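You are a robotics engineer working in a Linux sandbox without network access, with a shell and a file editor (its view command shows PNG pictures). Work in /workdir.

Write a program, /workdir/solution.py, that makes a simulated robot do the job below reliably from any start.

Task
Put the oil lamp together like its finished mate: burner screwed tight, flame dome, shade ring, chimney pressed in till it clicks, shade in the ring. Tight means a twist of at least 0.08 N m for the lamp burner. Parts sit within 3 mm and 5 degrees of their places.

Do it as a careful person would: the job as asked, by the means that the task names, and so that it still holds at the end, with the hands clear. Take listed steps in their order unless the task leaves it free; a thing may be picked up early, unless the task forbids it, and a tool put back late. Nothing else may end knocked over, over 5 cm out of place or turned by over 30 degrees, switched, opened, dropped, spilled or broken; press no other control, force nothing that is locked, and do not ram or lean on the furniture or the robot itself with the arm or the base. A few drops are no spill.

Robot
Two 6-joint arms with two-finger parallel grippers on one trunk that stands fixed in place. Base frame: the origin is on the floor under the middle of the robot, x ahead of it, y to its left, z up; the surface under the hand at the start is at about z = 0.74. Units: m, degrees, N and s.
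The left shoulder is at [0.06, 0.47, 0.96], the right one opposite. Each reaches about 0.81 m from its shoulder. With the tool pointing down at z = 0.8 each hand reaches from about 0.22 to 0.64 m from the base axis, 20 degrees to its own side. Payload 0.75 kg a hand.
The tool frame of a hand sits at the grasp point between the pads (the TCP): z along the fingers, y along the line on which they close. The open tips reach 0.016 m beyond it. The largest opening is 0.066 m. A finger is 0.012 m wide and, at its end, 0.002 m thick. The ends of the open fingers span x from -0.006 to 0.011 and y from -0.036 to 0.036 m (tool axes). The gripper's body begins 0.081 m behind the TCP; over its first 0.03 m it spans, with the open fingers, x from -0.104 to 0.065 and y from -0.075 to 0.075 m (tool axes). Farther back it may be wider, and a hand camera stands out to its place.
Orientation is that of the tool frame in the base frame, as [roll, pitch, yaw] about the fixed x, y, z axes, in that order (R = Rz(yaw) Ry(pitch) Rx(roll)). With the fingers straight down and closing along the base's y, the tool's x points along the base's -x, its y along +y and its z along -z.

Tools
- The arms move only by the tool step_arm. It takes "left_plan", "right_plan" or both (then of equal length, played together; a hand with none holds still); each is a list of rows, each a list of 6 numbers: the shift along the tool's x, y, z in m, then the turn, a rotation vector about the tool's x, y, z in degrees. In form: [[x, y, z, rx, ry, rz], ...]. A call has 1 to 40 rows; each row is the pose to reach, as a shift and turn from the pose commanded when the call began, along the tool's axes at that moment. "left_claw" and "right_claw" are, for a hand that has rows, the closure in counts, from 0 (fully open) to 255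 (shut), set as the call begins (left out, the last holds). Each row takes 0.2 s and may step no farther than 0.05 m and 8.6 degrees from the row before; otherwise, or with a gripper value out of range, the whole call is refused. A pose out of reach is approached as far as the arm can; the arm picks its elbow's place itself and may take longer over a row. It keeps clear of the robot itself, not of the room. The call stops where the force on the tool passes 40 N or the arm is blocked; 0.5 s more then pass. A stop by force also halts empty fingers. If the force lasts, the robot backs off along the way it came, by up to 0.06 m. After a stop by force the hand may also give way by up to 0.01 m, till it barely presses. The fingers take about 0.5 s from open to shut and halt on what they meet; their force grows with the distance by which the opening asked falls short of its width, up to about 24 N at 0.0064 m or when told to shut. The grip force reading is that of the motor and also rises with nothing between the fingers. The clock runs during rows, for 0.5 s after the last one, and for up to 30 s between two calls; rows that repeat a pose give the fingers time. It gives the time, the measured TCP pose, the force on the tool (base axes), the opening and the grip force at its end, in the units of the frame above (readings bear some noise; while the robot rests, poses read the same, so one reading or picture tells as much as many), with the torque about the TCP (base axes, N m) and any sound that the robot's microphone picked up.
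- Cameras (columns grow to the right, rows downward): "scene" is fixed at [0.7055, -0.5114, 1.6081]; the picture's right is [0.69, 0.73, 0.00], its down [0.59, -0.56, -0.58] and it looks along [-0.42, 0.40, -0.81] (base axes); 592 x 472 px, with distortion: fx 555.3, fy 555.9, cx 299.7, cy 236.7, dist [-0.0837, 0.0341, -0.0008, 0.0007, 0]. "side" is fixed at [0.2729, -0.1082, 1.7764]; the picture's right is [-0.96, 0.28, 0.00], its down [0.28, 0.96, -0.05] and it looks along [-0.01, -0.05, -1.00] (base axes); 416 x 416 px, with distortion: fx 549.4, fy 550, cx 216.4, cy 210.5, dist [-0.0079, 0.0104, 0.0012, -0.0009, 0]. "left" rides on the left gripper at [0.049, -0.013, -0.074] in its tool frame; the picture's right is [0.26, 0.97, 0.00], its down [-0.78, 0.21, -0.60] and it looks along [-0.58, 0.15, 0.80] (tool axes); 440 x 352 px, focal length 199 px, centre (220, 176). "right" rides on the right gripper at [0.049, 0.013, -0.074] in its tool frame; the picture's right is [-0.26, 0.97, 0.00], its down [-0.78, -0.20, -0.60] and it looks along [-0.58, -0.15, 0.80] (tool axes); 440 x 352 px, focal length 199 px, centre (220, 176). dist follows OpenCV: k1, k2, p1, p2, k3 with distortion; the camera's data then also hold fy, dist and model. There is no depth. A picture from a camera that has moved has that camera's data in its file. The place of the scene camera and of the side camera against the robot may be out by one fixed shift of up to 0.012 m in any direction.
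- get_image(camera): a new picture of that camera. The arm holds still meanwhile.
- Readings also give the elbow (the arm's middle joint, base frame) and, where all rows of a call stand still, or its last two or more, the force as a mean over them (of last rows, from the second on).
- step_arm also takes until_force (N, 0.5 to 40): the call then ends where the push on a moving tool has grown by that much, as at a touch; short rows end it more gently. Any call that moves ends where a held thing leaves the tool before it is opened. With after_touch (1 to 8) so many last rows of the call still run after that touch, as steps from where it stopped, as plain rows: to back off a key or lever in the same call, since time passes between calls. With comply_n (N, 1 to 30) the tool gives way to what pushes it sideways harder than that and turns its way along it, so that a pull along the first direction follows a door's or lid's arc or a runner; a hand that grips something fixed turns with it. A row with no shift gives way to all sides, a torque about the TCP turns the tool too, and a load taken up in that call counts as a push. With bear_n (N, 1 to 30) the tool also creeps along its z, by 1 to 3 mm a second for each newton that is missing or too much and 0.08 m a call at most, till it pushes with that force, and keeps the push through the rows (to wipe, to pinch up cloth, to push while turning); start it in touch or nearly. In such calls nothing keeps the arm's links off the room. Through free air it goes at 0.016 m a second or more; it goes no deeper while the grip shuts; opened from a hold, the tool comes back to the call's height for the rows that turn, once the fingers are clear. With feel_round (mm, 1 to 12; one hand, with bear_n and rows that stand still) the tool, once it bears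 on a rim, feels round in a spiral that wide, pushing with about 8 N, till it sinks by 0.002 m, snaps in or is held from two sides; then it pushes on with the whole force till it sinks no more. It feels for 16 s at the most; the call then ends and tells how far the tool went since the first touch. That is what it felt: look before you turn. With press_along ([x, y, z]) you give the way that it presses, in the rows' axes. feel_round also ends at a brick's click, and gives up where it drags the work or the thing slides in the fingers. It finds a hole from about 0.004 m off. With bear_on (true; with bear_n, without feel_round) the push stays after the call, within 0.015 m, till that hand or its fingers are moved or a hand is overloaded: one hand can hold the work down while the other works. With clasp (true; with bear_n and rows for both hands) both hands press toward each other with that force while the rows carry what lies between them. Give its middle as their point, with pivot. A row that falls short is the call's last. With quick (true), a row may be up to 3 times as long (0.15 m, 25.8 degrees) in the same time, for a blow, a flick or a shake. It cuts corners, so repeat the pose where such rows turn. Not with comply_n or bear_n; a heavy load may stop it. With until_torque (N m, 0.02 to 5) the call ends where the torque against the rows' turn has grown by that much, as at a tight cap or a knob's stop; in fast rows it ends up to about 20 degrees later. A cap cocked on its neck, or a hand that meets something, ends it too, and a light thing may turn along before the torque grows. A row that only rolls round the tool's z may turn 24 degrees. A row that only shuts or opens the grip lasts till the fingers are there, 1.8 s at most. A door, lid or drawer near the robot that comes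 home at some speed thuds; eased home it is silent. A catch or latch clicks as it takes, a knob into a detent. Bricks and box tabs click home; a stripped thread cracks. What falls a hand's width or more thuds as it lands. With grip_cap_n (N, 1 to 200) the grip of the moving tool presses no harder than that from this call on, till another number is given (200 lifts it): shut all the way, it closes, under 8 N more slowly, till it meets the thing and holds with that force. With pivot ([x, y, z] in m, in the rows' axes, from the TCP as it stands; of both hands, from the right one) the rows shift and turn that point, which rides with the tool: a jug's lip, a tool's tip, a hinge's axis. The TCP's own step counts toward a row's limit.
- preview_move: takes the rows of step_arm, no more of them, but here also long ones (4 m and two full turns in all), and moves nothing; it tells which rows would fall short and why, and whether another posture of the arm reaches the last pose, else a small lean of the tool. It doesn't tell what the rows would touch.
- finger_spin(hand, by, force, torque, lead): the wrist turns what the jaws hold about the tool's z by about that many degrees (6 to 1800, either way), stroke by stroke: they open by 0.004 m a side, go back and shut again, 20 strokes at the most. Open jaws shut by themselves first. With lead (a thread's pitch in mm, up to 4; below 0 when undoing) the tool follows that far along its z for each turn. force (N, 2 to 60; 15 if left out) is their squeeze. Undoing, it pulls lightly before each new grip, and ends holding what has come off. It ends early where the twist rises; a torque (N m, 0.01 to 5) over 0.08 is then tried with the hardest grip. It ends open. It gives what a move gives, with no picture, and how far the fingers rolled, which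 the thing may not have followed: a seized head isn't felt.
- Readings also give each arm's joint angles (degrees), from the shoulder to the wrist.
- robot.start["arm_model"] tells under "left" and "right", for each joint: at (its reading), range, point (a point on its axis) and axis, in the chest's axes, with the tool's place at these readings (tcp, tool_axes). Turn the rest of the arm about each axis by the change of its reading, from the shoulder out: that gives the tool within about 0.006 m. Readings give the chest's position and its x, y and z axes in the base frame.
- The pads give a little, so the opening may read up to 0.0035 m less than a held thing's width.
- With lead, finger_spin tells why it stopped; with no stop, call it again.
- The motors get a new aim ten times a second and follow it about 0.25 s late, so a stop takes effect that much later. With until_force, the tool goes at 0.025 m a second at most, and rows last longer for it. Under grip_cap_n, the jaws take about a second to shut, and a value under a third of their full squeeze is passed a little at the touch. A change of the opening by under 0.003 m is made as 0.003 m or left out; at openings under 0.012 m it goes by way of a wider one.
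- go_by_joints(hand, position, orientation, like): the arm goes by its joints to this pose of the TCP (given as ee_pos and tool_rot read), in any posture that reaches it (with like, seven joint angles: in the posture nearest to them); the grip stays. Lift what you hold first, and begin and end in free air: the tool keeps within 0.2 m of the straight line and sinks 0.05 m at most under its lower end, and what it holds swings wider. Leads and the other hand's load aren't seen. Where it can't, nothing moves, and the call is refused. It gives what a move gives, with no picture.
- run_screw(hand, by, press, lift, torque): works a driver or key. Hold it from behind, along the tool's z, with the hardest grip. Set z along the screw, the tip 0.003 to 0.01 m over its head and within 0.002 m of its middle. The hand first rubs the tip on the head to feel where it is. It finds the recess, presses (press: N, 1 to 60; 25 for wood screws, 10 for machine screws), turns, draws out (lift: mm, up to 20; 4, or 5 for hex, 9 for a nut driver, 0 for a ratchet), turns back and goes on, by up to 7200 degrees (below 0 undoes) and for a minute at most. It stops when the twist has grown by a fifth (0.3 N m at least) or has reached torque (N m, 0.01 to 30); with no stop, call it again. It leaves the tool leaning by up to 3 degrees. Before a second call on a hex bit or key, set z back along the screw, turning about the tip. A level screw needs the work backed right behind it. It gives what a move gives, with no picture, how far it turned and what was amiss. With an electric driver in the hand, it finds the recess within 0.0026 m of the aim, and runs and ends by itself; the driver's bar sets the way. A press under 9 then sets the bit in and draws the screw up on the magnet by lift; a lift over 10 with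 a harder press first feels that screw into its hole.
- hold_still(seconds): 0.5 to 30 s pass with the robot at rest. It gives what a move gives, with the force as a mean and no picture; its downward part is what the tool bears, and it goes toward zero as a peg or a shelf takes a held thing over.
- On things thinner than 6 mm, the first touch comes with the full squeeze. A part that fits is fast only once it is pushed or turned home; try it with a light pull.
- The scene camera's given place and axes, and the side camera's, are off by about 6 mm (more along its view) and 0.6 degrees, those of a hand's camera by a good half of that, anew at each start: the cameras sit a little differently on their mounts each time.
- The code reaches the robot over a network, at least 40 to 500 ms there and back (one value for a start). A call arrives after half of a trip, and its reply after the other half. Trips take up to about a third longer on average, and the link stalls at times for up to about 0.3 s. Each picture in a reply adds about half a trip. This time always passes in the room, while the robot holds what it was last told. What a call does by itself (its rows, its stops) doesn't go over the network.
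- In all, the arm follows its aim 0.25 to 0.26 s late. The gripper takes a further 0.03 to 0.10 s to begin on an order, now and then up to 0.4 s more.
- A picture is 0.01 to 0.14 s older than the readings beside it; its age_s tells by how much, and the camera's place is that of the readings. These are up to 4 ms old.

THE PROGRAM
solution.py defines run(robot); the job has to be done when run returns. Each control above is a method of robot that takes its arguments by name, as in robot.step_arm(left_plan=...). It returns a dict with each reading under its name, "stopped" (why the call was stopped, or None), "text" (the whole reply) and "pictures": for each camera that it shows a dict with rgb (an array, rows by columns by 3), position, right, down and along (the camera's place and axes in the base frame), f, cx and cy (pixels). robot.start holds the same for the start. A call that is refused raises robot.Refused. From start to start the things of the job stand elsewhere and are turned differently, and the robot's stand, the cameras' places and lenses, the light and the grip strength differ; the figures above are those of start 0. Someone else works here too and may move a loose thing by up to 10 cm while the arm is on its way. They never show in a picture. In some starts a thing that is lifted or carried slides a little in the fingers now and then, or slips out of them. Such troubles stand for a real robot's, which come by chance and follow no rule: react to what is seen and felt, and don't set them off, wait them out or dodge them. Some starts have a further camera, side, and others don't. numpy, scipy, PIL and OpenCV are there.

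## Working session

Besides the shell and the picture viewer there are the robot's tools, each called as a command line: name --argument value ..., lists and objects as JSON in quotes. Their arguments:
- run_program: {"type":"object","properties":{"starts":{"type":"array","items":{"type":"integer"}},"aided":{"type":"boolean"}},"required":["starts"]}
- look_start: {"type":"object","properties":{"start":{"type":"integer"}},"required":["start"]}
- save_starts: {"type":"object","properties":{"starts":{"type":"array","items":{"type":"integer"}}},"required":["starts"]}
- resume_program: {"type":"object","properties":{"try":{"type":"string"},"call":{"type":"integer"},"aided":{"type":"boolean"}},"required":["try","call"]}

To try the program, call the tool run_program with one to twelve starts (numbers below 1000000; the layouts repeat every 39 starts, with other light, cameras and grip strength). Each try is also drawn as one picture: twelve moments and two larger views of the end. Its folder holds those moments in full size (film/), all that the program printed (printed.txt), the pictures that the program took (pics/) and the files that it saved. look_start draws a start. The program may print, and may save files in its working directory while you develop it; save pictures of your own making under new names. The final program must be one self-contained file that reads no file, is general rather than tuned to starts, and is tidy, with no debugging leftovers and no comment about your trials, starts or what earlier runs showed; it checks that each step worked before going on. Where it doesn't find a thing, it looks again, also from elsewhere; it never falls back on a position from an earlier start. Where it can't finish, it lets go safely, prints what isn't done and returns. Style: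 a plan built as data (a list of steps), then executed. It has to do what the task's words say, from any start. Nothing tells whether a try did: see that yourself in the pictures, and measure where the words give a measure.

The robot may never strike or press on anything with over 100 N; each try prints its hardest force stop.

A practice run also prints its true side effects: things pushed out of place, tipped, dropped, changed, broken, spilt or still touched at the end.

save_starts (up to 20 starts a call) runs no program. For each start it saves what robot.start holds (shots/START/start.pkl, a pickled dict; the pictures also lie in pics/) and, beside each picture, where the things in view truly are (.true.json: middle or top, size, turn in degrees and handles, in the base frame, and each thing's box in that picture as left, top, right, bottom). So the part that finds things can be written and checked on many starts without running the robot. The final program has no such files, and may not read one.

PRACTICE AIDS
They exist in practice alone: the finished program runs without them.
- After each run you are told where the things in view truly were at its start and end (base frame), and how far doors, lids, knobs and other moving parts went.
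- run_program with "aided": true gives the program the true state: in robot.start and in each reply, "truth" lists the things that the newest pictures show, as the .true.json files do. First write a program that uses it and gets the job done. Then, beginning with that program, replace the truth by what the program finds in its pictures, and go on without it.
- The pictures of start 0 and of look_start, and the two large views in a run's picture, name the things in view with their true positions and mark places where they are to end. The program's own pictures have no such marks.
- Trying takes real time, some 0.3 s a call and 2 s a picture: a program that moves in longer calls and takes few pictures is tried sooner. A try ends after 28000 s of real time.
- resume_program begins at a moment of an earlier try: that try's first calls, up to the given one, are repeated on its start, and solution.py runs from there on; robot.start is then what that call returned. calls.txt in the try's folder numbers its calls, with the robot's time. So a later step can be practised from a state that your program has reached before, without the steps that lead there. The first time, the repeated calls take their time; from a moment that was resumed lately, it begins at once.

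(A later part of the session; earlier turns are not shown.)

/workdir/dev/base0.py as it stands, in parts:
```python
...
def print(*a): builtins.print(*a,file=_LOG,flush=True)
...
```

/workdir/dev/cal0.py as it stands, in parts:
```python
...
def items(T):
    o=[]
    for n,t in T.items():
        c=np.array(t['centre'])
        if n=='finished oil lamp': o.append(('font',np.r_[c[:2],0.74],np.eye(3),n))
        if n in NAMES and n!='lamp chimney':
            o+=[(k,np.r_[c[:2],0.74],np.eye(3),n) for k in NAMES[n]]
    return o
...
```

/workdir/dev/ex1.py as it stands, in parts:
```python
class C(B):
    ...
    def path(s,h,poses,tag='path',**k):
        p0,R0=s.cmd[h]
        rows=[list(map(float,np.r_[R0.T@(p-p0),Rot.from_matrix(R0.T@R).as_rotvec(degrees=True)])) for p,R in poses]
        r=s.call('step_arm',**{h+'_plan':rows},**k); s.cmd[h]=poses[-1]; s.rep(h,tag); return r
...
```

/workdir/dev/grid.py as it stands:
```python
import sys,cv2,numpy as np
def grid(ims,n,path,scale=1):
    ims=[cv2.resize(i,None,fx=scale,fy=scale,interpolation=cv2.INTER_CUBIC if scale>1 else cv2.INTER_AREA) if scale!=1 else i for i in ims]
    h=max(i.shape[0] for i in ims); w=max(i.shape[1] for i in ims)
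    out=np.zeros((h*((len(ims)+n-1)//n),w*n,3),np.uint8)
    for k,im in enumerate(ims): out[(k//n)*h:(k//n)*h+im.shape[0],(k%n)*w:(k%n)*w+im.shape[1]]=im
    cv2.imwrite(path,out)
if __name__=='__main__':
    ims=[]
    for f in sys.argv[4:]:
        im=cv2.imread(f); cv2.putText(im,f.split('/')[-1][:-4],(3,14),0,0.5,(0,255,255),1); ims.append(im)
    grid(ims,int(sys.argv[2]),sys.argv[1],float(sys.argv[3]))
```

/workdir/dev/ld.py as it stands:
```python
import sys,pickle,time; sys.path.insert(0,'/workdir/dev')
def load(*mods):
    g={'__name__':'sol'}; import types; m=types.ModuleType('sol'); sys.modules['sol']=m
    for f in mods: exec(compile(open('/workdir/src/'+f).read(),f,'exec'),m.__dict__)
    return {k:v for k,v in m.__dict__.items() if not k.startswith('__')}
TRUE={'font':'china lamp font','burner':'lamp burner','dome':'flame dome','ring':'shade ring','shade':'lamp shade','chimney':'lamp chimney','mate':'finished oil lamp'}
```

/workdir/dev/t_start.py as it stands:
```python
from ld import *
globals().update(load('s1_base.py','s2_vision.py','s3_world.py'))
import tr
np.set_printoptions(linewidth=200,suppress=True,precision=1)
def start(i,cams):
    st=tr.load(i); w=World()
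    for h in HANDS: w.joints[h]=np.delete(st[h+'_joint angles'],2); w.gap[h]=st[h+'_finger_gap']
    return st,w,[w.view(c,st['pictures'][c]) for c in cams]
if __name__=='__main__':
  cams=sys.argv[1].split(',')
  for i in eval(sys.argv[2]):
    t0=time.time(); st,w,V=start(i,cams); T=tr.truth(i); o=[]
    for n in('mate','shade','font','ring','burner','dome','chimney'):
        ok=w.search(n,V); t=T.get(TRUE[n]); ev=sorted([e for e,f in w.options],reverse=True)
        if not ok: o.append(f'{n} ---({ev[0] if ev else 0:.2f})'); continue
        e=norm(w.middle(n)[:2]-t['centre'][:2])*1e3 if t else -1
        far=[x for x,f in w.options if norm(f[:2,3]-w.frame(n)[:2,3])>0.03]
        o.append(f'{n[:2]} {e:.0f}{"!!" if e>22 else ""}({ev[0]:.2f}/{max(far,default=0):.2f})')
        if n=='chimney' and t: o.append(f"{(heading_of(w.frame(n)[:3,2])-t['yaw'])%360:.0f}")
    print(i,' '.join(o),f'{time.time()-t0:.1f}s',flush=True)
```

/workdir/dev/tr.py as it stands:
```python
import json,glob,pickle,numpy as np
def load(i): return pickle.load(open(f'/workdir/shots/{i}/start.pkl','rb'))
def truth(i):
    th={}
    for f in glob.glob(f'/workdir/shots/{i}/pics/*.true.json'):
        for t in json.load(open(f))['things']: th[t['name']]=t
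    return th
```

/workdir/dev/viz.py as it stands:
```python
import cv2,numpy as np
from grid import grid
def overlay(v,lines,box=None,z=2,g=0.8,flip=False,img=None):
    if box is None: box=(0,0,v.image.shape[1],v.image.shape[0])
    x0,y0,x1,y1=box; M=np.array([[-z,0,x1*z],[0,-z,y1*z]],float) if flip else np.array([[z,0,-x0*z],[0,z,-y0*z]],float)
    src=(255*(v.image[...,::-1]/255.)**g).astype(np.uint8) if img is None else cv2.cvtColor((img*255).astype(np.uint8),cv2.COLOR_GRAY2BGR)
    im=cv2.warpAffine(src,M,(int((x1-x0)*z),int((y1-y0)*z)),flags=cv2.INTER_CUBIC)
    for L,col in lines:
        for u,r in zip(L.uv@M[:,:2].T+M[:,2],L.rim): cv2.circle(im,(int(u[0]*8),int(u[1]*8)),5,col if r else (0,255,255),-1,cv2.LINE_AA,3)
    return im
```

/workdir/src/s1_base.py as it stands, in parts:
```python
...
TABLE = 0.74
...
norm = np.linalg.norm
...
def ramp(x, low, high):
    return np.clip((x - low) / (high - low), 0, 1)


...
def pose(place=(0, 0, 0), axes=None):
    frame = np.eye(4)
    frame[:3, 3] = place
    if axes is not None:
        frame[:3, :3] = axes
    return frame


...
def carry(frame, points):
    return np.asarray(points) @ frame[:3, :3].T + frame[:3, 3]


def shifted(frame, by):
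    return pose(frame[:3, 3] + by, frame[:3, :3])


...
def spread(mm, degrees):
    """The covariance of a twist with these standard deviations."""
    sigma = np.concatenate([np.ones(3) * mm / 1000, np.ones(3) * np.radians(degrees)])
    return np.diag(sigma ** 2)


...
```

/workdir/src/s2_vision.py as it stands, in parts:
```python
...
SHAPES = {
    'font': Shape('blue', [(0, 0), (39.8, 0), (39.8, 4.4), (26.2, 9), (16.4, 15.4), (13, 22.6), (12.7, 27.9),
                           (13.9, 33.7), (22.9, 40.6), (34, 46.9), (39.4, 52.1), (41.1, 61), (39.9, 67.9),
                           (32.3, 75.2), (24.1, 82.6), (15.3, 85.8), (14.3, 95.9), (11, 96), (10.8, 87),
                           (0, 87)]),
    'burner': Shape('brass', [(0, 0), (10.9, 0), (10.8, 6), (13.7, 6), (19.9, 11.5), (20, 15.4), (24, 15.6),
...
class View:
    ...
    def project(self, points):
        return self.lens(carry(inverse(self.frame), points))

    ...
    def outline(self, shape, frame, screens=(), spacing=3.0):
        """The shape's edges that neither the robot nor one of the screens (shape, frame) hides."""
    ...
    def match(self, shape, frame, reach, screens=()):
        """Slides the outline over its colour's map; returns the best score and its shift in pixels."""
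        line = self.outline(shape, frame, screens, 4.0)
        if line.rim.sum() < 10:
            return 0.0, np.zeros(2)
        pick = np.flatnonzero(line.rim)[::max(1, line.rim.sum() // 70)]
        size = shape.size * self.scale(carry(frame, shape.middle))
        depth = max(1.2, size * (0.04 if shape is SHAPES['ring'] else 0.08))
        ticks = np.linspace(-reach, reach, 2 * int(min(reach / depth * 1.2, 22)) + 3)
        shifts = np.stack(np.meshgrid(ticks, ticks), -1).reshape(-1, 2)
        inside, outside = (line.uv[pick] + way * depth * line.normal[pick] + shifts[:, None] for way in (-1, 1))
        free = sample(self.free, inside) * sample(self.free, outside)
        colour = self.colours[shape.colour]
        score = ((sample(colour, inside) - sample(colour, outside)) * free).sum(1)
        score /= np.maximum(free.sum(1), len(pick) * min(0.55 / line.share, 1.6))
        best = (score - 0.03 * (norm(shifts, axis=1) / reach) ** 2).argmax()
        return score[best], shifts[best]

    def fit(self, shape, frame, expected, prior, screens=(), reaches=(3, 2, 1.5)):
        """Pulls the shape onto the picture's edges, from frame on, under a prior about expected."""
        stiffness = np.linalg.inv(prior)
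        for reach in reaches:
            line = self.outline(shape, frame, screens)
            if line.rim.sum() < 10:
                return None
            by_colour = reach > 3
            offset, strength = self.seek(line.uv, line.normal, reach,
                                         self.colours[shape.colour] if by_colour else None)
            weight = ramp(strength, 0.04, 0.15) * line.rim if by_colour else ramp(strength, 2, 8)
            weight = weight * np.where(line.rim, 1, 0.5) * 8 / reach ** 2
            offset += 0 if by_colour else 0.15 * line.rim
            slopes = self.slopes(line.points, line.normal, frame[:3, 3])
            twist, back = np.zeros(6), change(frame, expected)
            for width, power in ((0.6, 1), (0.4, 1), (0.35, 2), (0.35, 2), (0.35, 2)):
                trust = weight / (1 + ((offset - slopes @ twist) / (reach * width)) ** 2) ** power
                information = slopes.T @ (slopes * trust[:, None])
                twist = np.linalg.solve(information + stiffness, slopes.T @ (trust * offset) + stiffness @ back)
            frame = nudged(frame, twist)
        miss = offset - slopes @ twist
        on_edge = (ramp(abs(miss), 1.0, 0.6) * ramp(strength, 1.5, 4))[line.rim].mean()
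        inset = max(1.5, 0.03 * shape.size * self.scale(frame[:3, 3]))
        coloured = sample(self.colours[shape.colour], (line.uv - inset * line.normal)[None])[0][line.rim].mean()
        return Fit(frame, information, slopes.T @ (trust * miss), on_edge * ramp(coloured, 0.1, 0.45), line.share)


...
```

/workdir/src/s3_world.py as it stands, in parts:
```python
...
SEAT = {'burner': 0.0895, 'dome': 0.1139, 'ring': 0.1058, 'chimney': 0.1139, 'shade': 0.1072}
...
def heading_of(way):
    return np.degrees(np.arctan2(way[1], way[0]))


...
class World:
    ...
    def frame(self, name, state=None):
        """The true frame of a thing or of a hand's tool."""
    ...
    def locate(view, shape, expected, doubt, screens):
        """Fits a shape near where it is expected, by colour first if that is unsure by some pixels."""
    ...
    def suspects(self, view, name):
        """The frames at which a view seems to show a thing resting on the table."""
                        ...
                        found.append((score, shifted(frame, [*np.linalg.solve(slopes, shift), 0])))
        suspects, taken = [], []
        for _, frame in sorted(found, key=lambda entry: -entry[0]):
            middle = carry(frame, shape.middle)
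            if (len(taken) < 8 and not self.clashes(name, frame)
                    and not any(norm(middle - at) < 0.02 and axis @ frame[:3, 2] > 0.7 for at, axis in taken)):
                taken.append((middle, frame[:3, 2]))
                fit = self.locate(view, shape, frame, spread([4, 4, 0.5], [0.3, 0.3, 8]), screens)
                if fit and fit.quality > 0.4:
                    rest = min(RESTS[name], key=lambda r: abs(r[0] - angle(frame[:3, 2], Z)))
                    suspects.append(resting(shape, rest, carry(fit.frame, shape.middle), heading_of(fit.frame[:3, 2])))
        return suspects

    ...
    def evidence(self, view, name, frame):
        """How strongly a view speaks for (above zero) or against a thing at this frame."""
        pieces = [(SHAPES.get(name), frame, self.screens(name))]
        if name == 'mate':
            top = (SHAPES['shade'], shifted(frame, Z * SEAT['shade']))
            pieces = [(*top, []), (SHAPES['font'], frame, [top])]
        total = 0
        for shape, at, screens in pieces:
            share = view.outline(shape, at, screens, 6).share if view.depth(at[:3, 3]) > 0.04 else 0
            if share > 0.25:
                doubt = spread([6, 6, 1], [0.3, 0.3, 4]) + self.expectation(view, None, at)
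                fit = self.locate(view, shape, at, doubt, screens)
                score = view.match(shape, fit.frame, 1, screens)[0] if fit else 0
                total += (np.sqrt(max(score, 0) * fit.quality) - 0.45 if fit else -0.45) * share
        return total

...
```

View /workdir/out/g.png

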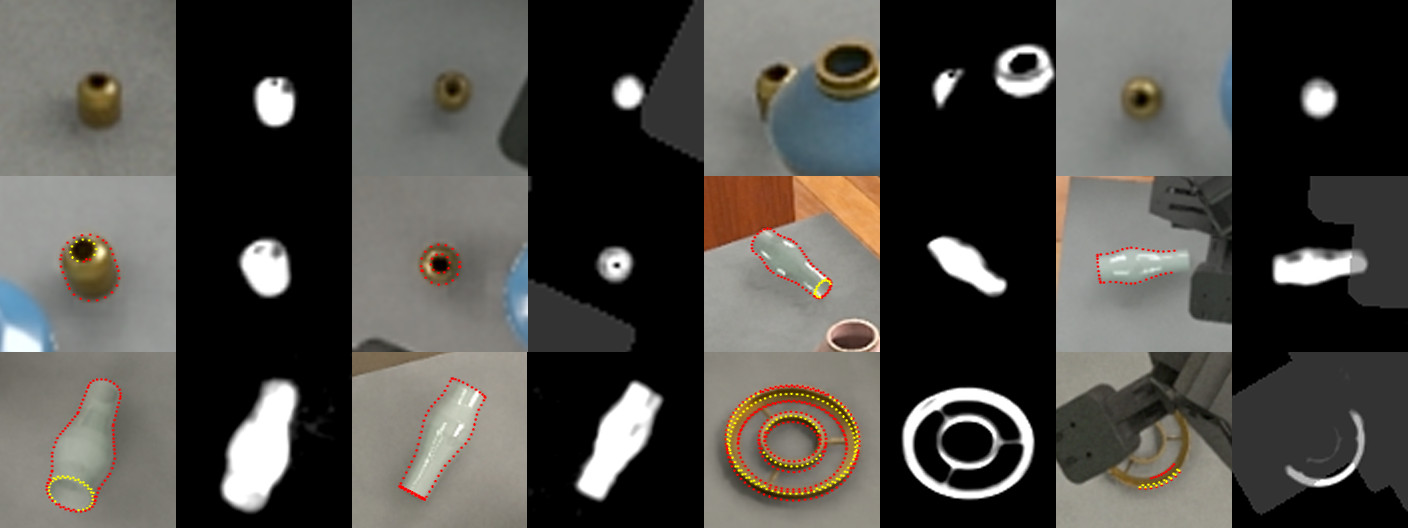

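```bash
cd /workdir; python3 - <<'E'
s=open('src/s3_world.py').read()
s=s.replace("(np.sqrt(max(score, 0) * fit.quality) - 0.45 if fit else -0.45) * share","(score * (0.6 + 0.4 * fit.quality) - 0.35 if fit else -0.35) * share")
s=s.replace("if fit and fit.quality > 0.4:\n                    rest","if fit and fit.quality > 0.2:\n                    rest")
open('src/s3_world.py','w').write(s)
s=open('src/s2_vision.py').read()
s=s.replace("ramp(abs(miss), 1.0, 0.6)","ramp(abs(miss), 1.2, 0.7)")
open('src/s2_vision.py','w').write(s)
s=open('dev/t_start.py').read()
s=s.replace("        if n=='chimney' and t: o.append(f\"{(heading_of(w.frame(n)[:3,2])-t['yaw'])%360:.0f}\")\n","").replace(">0.03]",">0.045]")
open('dev/t_start.py','w').write(s)
E
cd dev; export OMP_NUM_THREADS=1; python3 t_start.py scene "range(39)" > /tmp/o1 & python3 t_start.py scene,side "range(39)" > /tmp/o2; wait; echo; grep -E -- '---|!!' /tmp/o1; echo; grep -E -- '---|!!' /tmp/o2; head -5 /tmp/o1
```

```text
3 ma 22(0.50/-0.10) sh 26!!(0.40/-0.07) fo 25!!(0.14/0.05) ri 19(0.24/0.00) bu 17(0.44/-0.11) do 22(0.12/-0.11) ch 22!!(0.44/0.17) 3.0s
4 ma -1(0.56/-0.30) sh 10(0.60/0.00) fo 9(0.25/-0.18) ri 9(0.43/0.00) bu 10(0.47/0.00) dome ---(-0.07) ch 11(0.31/0.25) 4.3s
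8 mate ---(0.08) sh 4(0.34/0.00) fo 17(0.48/0.18) ri 21(0.26/0.00) bu 13(0.45/-0.13) do 14(0.37/-0.15) ch 15(0.42/-0.00) 3.0s
10 ma 13(0.57/-0.04) sh 15(0.14/0.00) fo 14(0.31/0.00) ri 13(0.34/0.00) bu 12(0.43/-0.05) dome ---(0.04) ch 15(0.31/0.02) 2.6s
11 ma -1(0.51/0.00) sh 26!!(0.51/0.00) fo 22!!(0.39/0.00) ri 21(0.33/0.00) bu 25!!(0.57/-0.07) dome ---(0.08) ch 25!!(0.52/0.22) 2.8s
16 ma -1(0.58/-0.35) sh 21(0.52/0.00) fo 20(0.20/-0.15) ri 14(0.31/0.00) bu 22!!(0.32/-0.15) do 18(0.20/0.01) ch 17(0.36/0.15) 3.9s
18 ma 9(0.53/0.15) sh 7(0.41/0.00) fo 11(0.33/0.00) ri 12(0.40/0.00) bu 12(0.24/-0.15) dome ---(0.03) ch 10(0.53/0.15) 3.6s
19 ma -1(0.44/-0.32) sh 15(0.54/0.00) fo 8(0.51/0.00) ri 5(0.37/0.00) bu 4(0.53/0.00) dome ---(0.07) ch 11(0.43/0.36) 3.5s
26 ma 17(0.39/-0.27) sh 20(0.53/0.00) fo 17(0.23/-0.04) ri 15(0.30/0.00) bu 19(0.30/-0.13) do 17(0.15/-0.10) ch 25!!(0.13/0.12) 4.5s
27 ma 11(0.59/0.27) sh 8(0.56/-0.22) fo 9(0.42/0.00) ri 11(0.43/0.00) bu 6(0.59/-0.14) dome ---(0.09) ch 10(0.40/0.19) 3.4s
28 ma 344!!(0.31/0.07) shade ---(0.05) fo 15(0.45/0.00) ri 17(0.39/0.00) bu 21(0.24/-0.11) dome ---(0.07) ch 16(0.34/0.27) 2.9s
29 ma -1(0.59/0.57) sh 11(0.58/0.00) fo 13(0.29/-0.15) ri 12(0.43/0.00) bu 15(0.48/0.00) dome ---(0.00) chimney ---(0.07) 3.4s
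30 ma 41!!(0.48/-0.15) sh 24!!(0.53/0.00) fo 25!!(0.49/0.34) ri 27!!(0.43/0.00) bu 22(0.39/-0.17) do 25!!(0.43/0.00) ch 23!!(0.45/0.13) 3.8s
32 ma -1(0.52/0.31) sh 8(0.57/0.00) fo 2(0.31/0.00) ri 2(0.31/0.00) bu 4(0.41/-0.15) dome ---(0.06) ch 3(0.42/0.13) 3.9s
35 mate ---(0.08) sh 8(0.31/-0.15) fo 20(0.49/0.09) ri 21(0.18/0.00) burner ---(-0.14) do 17(0.37/-0.08) chimney ---(0.09) 2.6s
37 ma 13(0.37/0.34) sh 4(0.58/0.00) fo 3(0.53/0.00) ri 2(0.41/0.00) bu 8(0.58/0.00) do 5(0.24/0.00) chimney ---(0.00) 2.1s
38 ma 14(0.55/-0.12) sh 12(0.56/0.00) fo 22!!(0.30/0.00) ri 25!!(0.35/0.00) bu 27!!(0.52/-0.05) do 22!!(0.14/-0.09) ch 24!!(0.37/0.22) 4.0s

3 ma 14(0.74/0.23) sh 17(0.93/-0.38) fo 16(0.52/0.03) ri 13(0.32/0.00) bu 10(0.89/-0.21) dome ---(-0.10) ch 16(0.66/0.23) 6.6s
4 ma -1(0.86/0.11) sh 8(1.21/-0.06) fo 7(0.88/-0.38) ri 6(0.53/0.00) bu 2(0.98/-0.51) dome ---(-0.07) ch 7(0.51/0.32) 8.5s
5 ma 23!!(1.33/-0.10) sh 21(1.13/-0.12) fo 22(0.87/0.00) ri 21(0.64/0.00) bu 22(1.07/-0.26) do 21(0.36/-0.08) ch 21(0.96/0.18) 8.3s
6 ma 5(0.69/0.37) sh 6(0.85/0.02) fo 6(1.03/0.00) ri 6(0.38/0.00) bu 11(1.11/-0.48) dome ---(0.07) ch 5(0.75/0.26) 6.9s
10 ma 10(0.77/0.21) sh 12(0.65/-0.25) fo 11(0.31/0.00) ri 10(0.38/0.00) bu 9(0.43/-0.18) dome ---(-0.11) ch 12(0.50/0.07) 5.7s
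11 ma -1(0.82/-0.31) sh 15(0.97/-0.08) fo 13(0.76/0.00) ri 12(0.32/0.00) bu 17(1.02/-0.28) dome ---(-0.16) ch 16(0.81/0.31) 5.9s
18 ma 10(0.97/-0.41) sh 8(0.90/-0.21) fo 10(0.80/0.26) ri 11(0.37/0.00) bu 5(0.78/-0.18) dome ---(0.04) ch 9(0.53/0.19) 6.9s
28 ma 11(0.55/0.51) sh 12(0.90/-0.30) fo 10(0.52/0.00) ri 10(0.46/0.00) bu 16(0.61/-0.17) dome ---(-0.01) ch 11(0.41/0.26) 5.1s
29 ma -1(0.88/0.77) sh 12(1.20/0.00) fo 11(0.75/-0.43) ri 10(0.63/0.00) bu 15(0.88/-0.04) dome ---(0.01) ch 12(0.45/-0.00) 7.8s
30 ma 41!!(0.48/-0.35) sh 20(0.97/-0.14) fo 19(1.08/0.30) ri 20(0.67/0.00) bu 16(0.47/-0.36) do 20(0.55/0.00) ch 19(0.90/0.21) 6.6s
0 ma 9(0.53/0.06) sh 9(0.62/0.00) fo 4(0.44/0.00) ri 4(0.40/0.00) bu 4(0.37/-0.04) do 4(0.12/-0.08) ch 5(0.41/0.17) 3.7s
1 ma -1(0.52/-0.02) sh 12(0.61/0.00) fo 9(0.35/0.00) ri 7(0.38/0.00) bu 14(0.51/-0.04) do 12(0.21/0.05) ch 9(0.51/0.07) 3.8s
2 ma 8(0.57/-0.33) sh 11(0.55/0.00) fo 9(0.27/-0.13) ri 8(0.39/0.00) bu 14(0.40/-0.13) do 8(0.44/-0.05) ch 8(0.38/0.02) 3.8s
3 ma 22(0.50/-0.10) sh 26!!(0.40/-0.07) fo 25!!(0.14/0.05) ri 19(0.24/0.00) bu 17(0.44/-0.11) do 22(0.12/-0.11) ch 22!!(0.44/0.17) 3.0s
4 ma -1(0.56/-0.30) sh 10(0.60/0.00) fo 9(0.25/-0.18) ri 9(0.43/0.00) bu 10(0.47/0.00) dome ---(-0.07) ch 11(0.31/0.25) 4.3s
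```

```bash
cd /workdir; sed -i "s/depth = max(1.2, size \* (0.04 if shape is SHAPES\['ring'\] else 0.08))/depth = max(1.5, size * 0.04) if shape is SHAPES['ring'] else max(2.3, size * 0.08)/" src/s2_vision.py; cat > /tmp/a.py <<'E'
import sys; sys.path.insert(0,'/workdir/dev')
from t_start import *
from viz import *
ims=[]
for i,n in ((3,'dome'),(3,'font'),(28,'shade'),(26,'chimney'),(37,'chimney'),(29,'chimney'),(35,'burner'),(35,'ring'),(30,'mate'),(28,'mate'),(8,'mate'),(35,'mate')):
    st,w,V=start(i,['scene']); T=tr.truth(i); v=V[0]; sh=SHAPES['shade' if n=='mate' else n]
    S=w.suspects(v,n); c=np.array(T[TRUE[n]]['centre']); S=[f for f in S if norm(carry(f,sh.middle)[:2]-c[:2])<0.05]
    f=S[0] if S else pose([*c[:2],TABLE])
    if n=='mate': f=shifted(f,Z*SEAT['shade'])
    fit=w.locate(v,sh,f,spread([6,6,1],[.3,.3,4]),[]); 
    if fit: f=fit.frame; print(i,n,len(S),round(v.match(sh,f,1)[0],2),round(fit.quality,2),round(fit.share,2))
    u=v.project(carry(f,sh.middle)); r=22 if n=='dome' else 50 if n!='mate' else 90
    ims.append(overlay(v,[(v.outline(sh,f),(0,0,255))],np.r_[u-r,u+r],88/r))
    ims.append(overlay(v,[],np.r_[u-r,u+r],88/r,img=v.colours[sh.colour]*(0.5+0.5*v.free)+0.2*(1-v.free)))
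grid(ims,8,'/workdir/out/g.png')
E
python3 /tmp/a.py
```

```text
3 dome 1 0.84 1.0 1.0
3 font 2 0.55 0.79 1.0
28 shade 1 0.94 0.94 1.0
26 chimney 2 0.59 0.82 1.0
37 chimney 0 0.17 0.3 0.23
29 chimney 4 0.45 0.57 0.77
35 burner 0 0.55 1.0 0.25
35 ring 1 0.58 0.91 1.0
30 mate 1 0.55 0.84 0.2
28 mate 1 0.5 0.96 0.39
```

View /workdir/out/g.png

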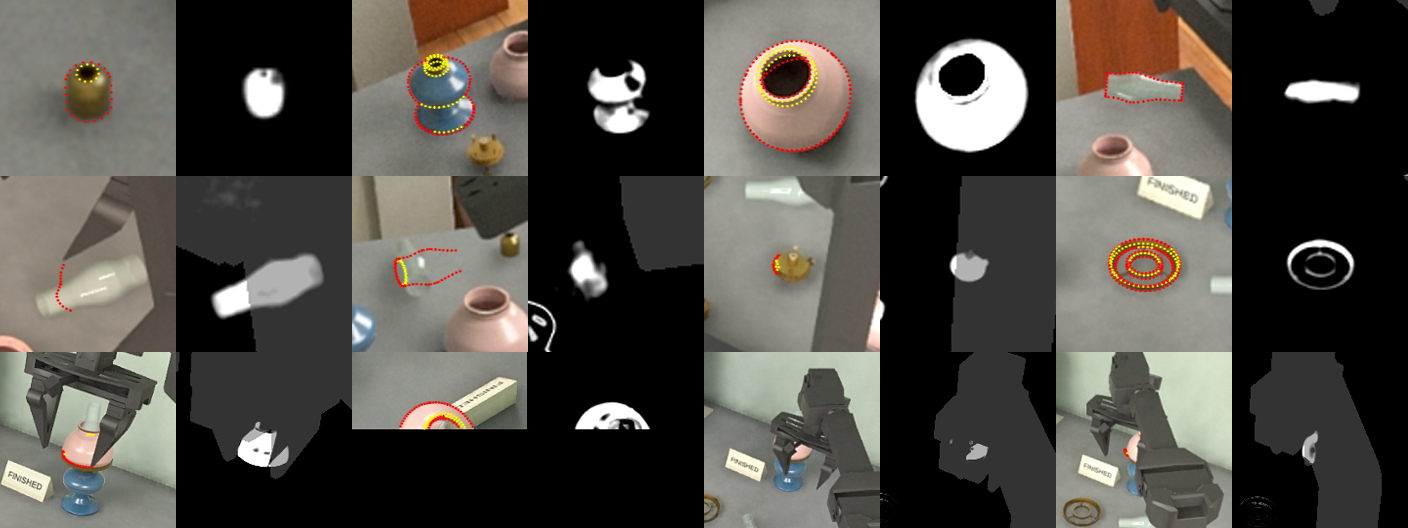

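```bash
cd /workdir; ls runs/008_start27 runs/008_start27/pics | head -20; head -5 runs/008_start27/calls.txt | cut -c1-200; df -h /workdir | tail -1; python3 - <<'E'
import sys; sys.path.insert(0,'/workdir/dev')
import tr,numpy as np
from ld import TRUE
np.set_printoptions(linewidth=200,suppress=True,precision=3)
inv={v:k for k,v in TRUE.items()}; D={}
for i in range(39):
    T=tr.truth(i)
    for a in T:
        for b in T:
            if a in inv and a!=b and inv[a]!='mate': D.setdefault((inv[a],b if b not in inv else 'part' if inv[b]!='mate' else 'mate'),[]).append(np.hypot(*(np.array(T[a]['centre'])-T[b]['centre'])[:2]))
for k,v in D.items():
    if min(v)<0.2: print(k,np.sort(v)[:4])
print({n:t['size'] for i in range(39) for n,t in tr.truth(i).items() if n not in inv})
E
```

```text
runs/008_start27:
calls.txt
film
film.png
log.pkl
log.txt
pics
printed.txt
solution.py

runs/008_start27/pics:
000_left.json
000_left.png
000_right.json
000_right.png
000_scene.json
000_scene.png
000_side.json
000_side.png
005_left.json
1 2.1 s go_by_joints
2 4.3 s go_by_joints
3 5.7 s step_arm
4 5.8 s get_image
5 6.0 s get_image
/dev/vda        252G  2.4G   79G   3% /
('font', 'part') [0.085 0.092 0.095 0.099]
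('font', 'cracked idler wheel') [0.147 0.242 0.254 0.359]
('font', 'new idler wheel') [0.161 0.245 0.254 0.36 ]
('font', 'green scrap tray') [0.19  0.262 0.295 0.333]
('dome', 'part') [0.081 0.084 0.085 0.091]
('dome', 'mate') [0.163 0.198 0.204 0.215]
('ring', 'part') [0.107 0.108 0.121 0.124]
('ring', 'cracked idler wheel') [0.155 0.161 0.162 0.168]
('ring', 'new idler wheel') [0.183 0.188 0.188 0.2  ]
('ring', 'green scrap tray') [0.171 0.171 0.175 0.178]
('ring', 'mate') [0.188 0.19  0.195 0.196]
('ring', 'tent card') [0.132 0.139 0.143 0.145]
('shade', 'part') [0.084 0.116 0.121 0.126]
('shade', 'mate') [0.198 0.234 0.289 0.319]
('burner', 'part') [0.081 0.084 0.091 0.091]
('burner', 'cracked idler wheel') [0.17  0.179 0.209 0.212]
('burner', 'new idler wheel') [0.19  0.202 0.204 0.212]
('burner', 'green scrap tray') [0.186 0.222 0.255 0.256]
('burner', 'mate') [0.16  0.182 0.183 0.192]
('chimney', 'part') [0.084 0.094 0.095 0.103]
('chimney', 'mate') [0.146 0.163 0.183 0.198]
{'cracked idler wheel': [0.04, 0.04, 0.01], 'new idler wheel': [0.04, 0.04, 0.01], 'green scrap tray': [0.1, 0.085, 0.022], 'tent card': [0.11, 0.044, 0.05], 'portable record player': [0.25, 0.2, 0.112]}
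```

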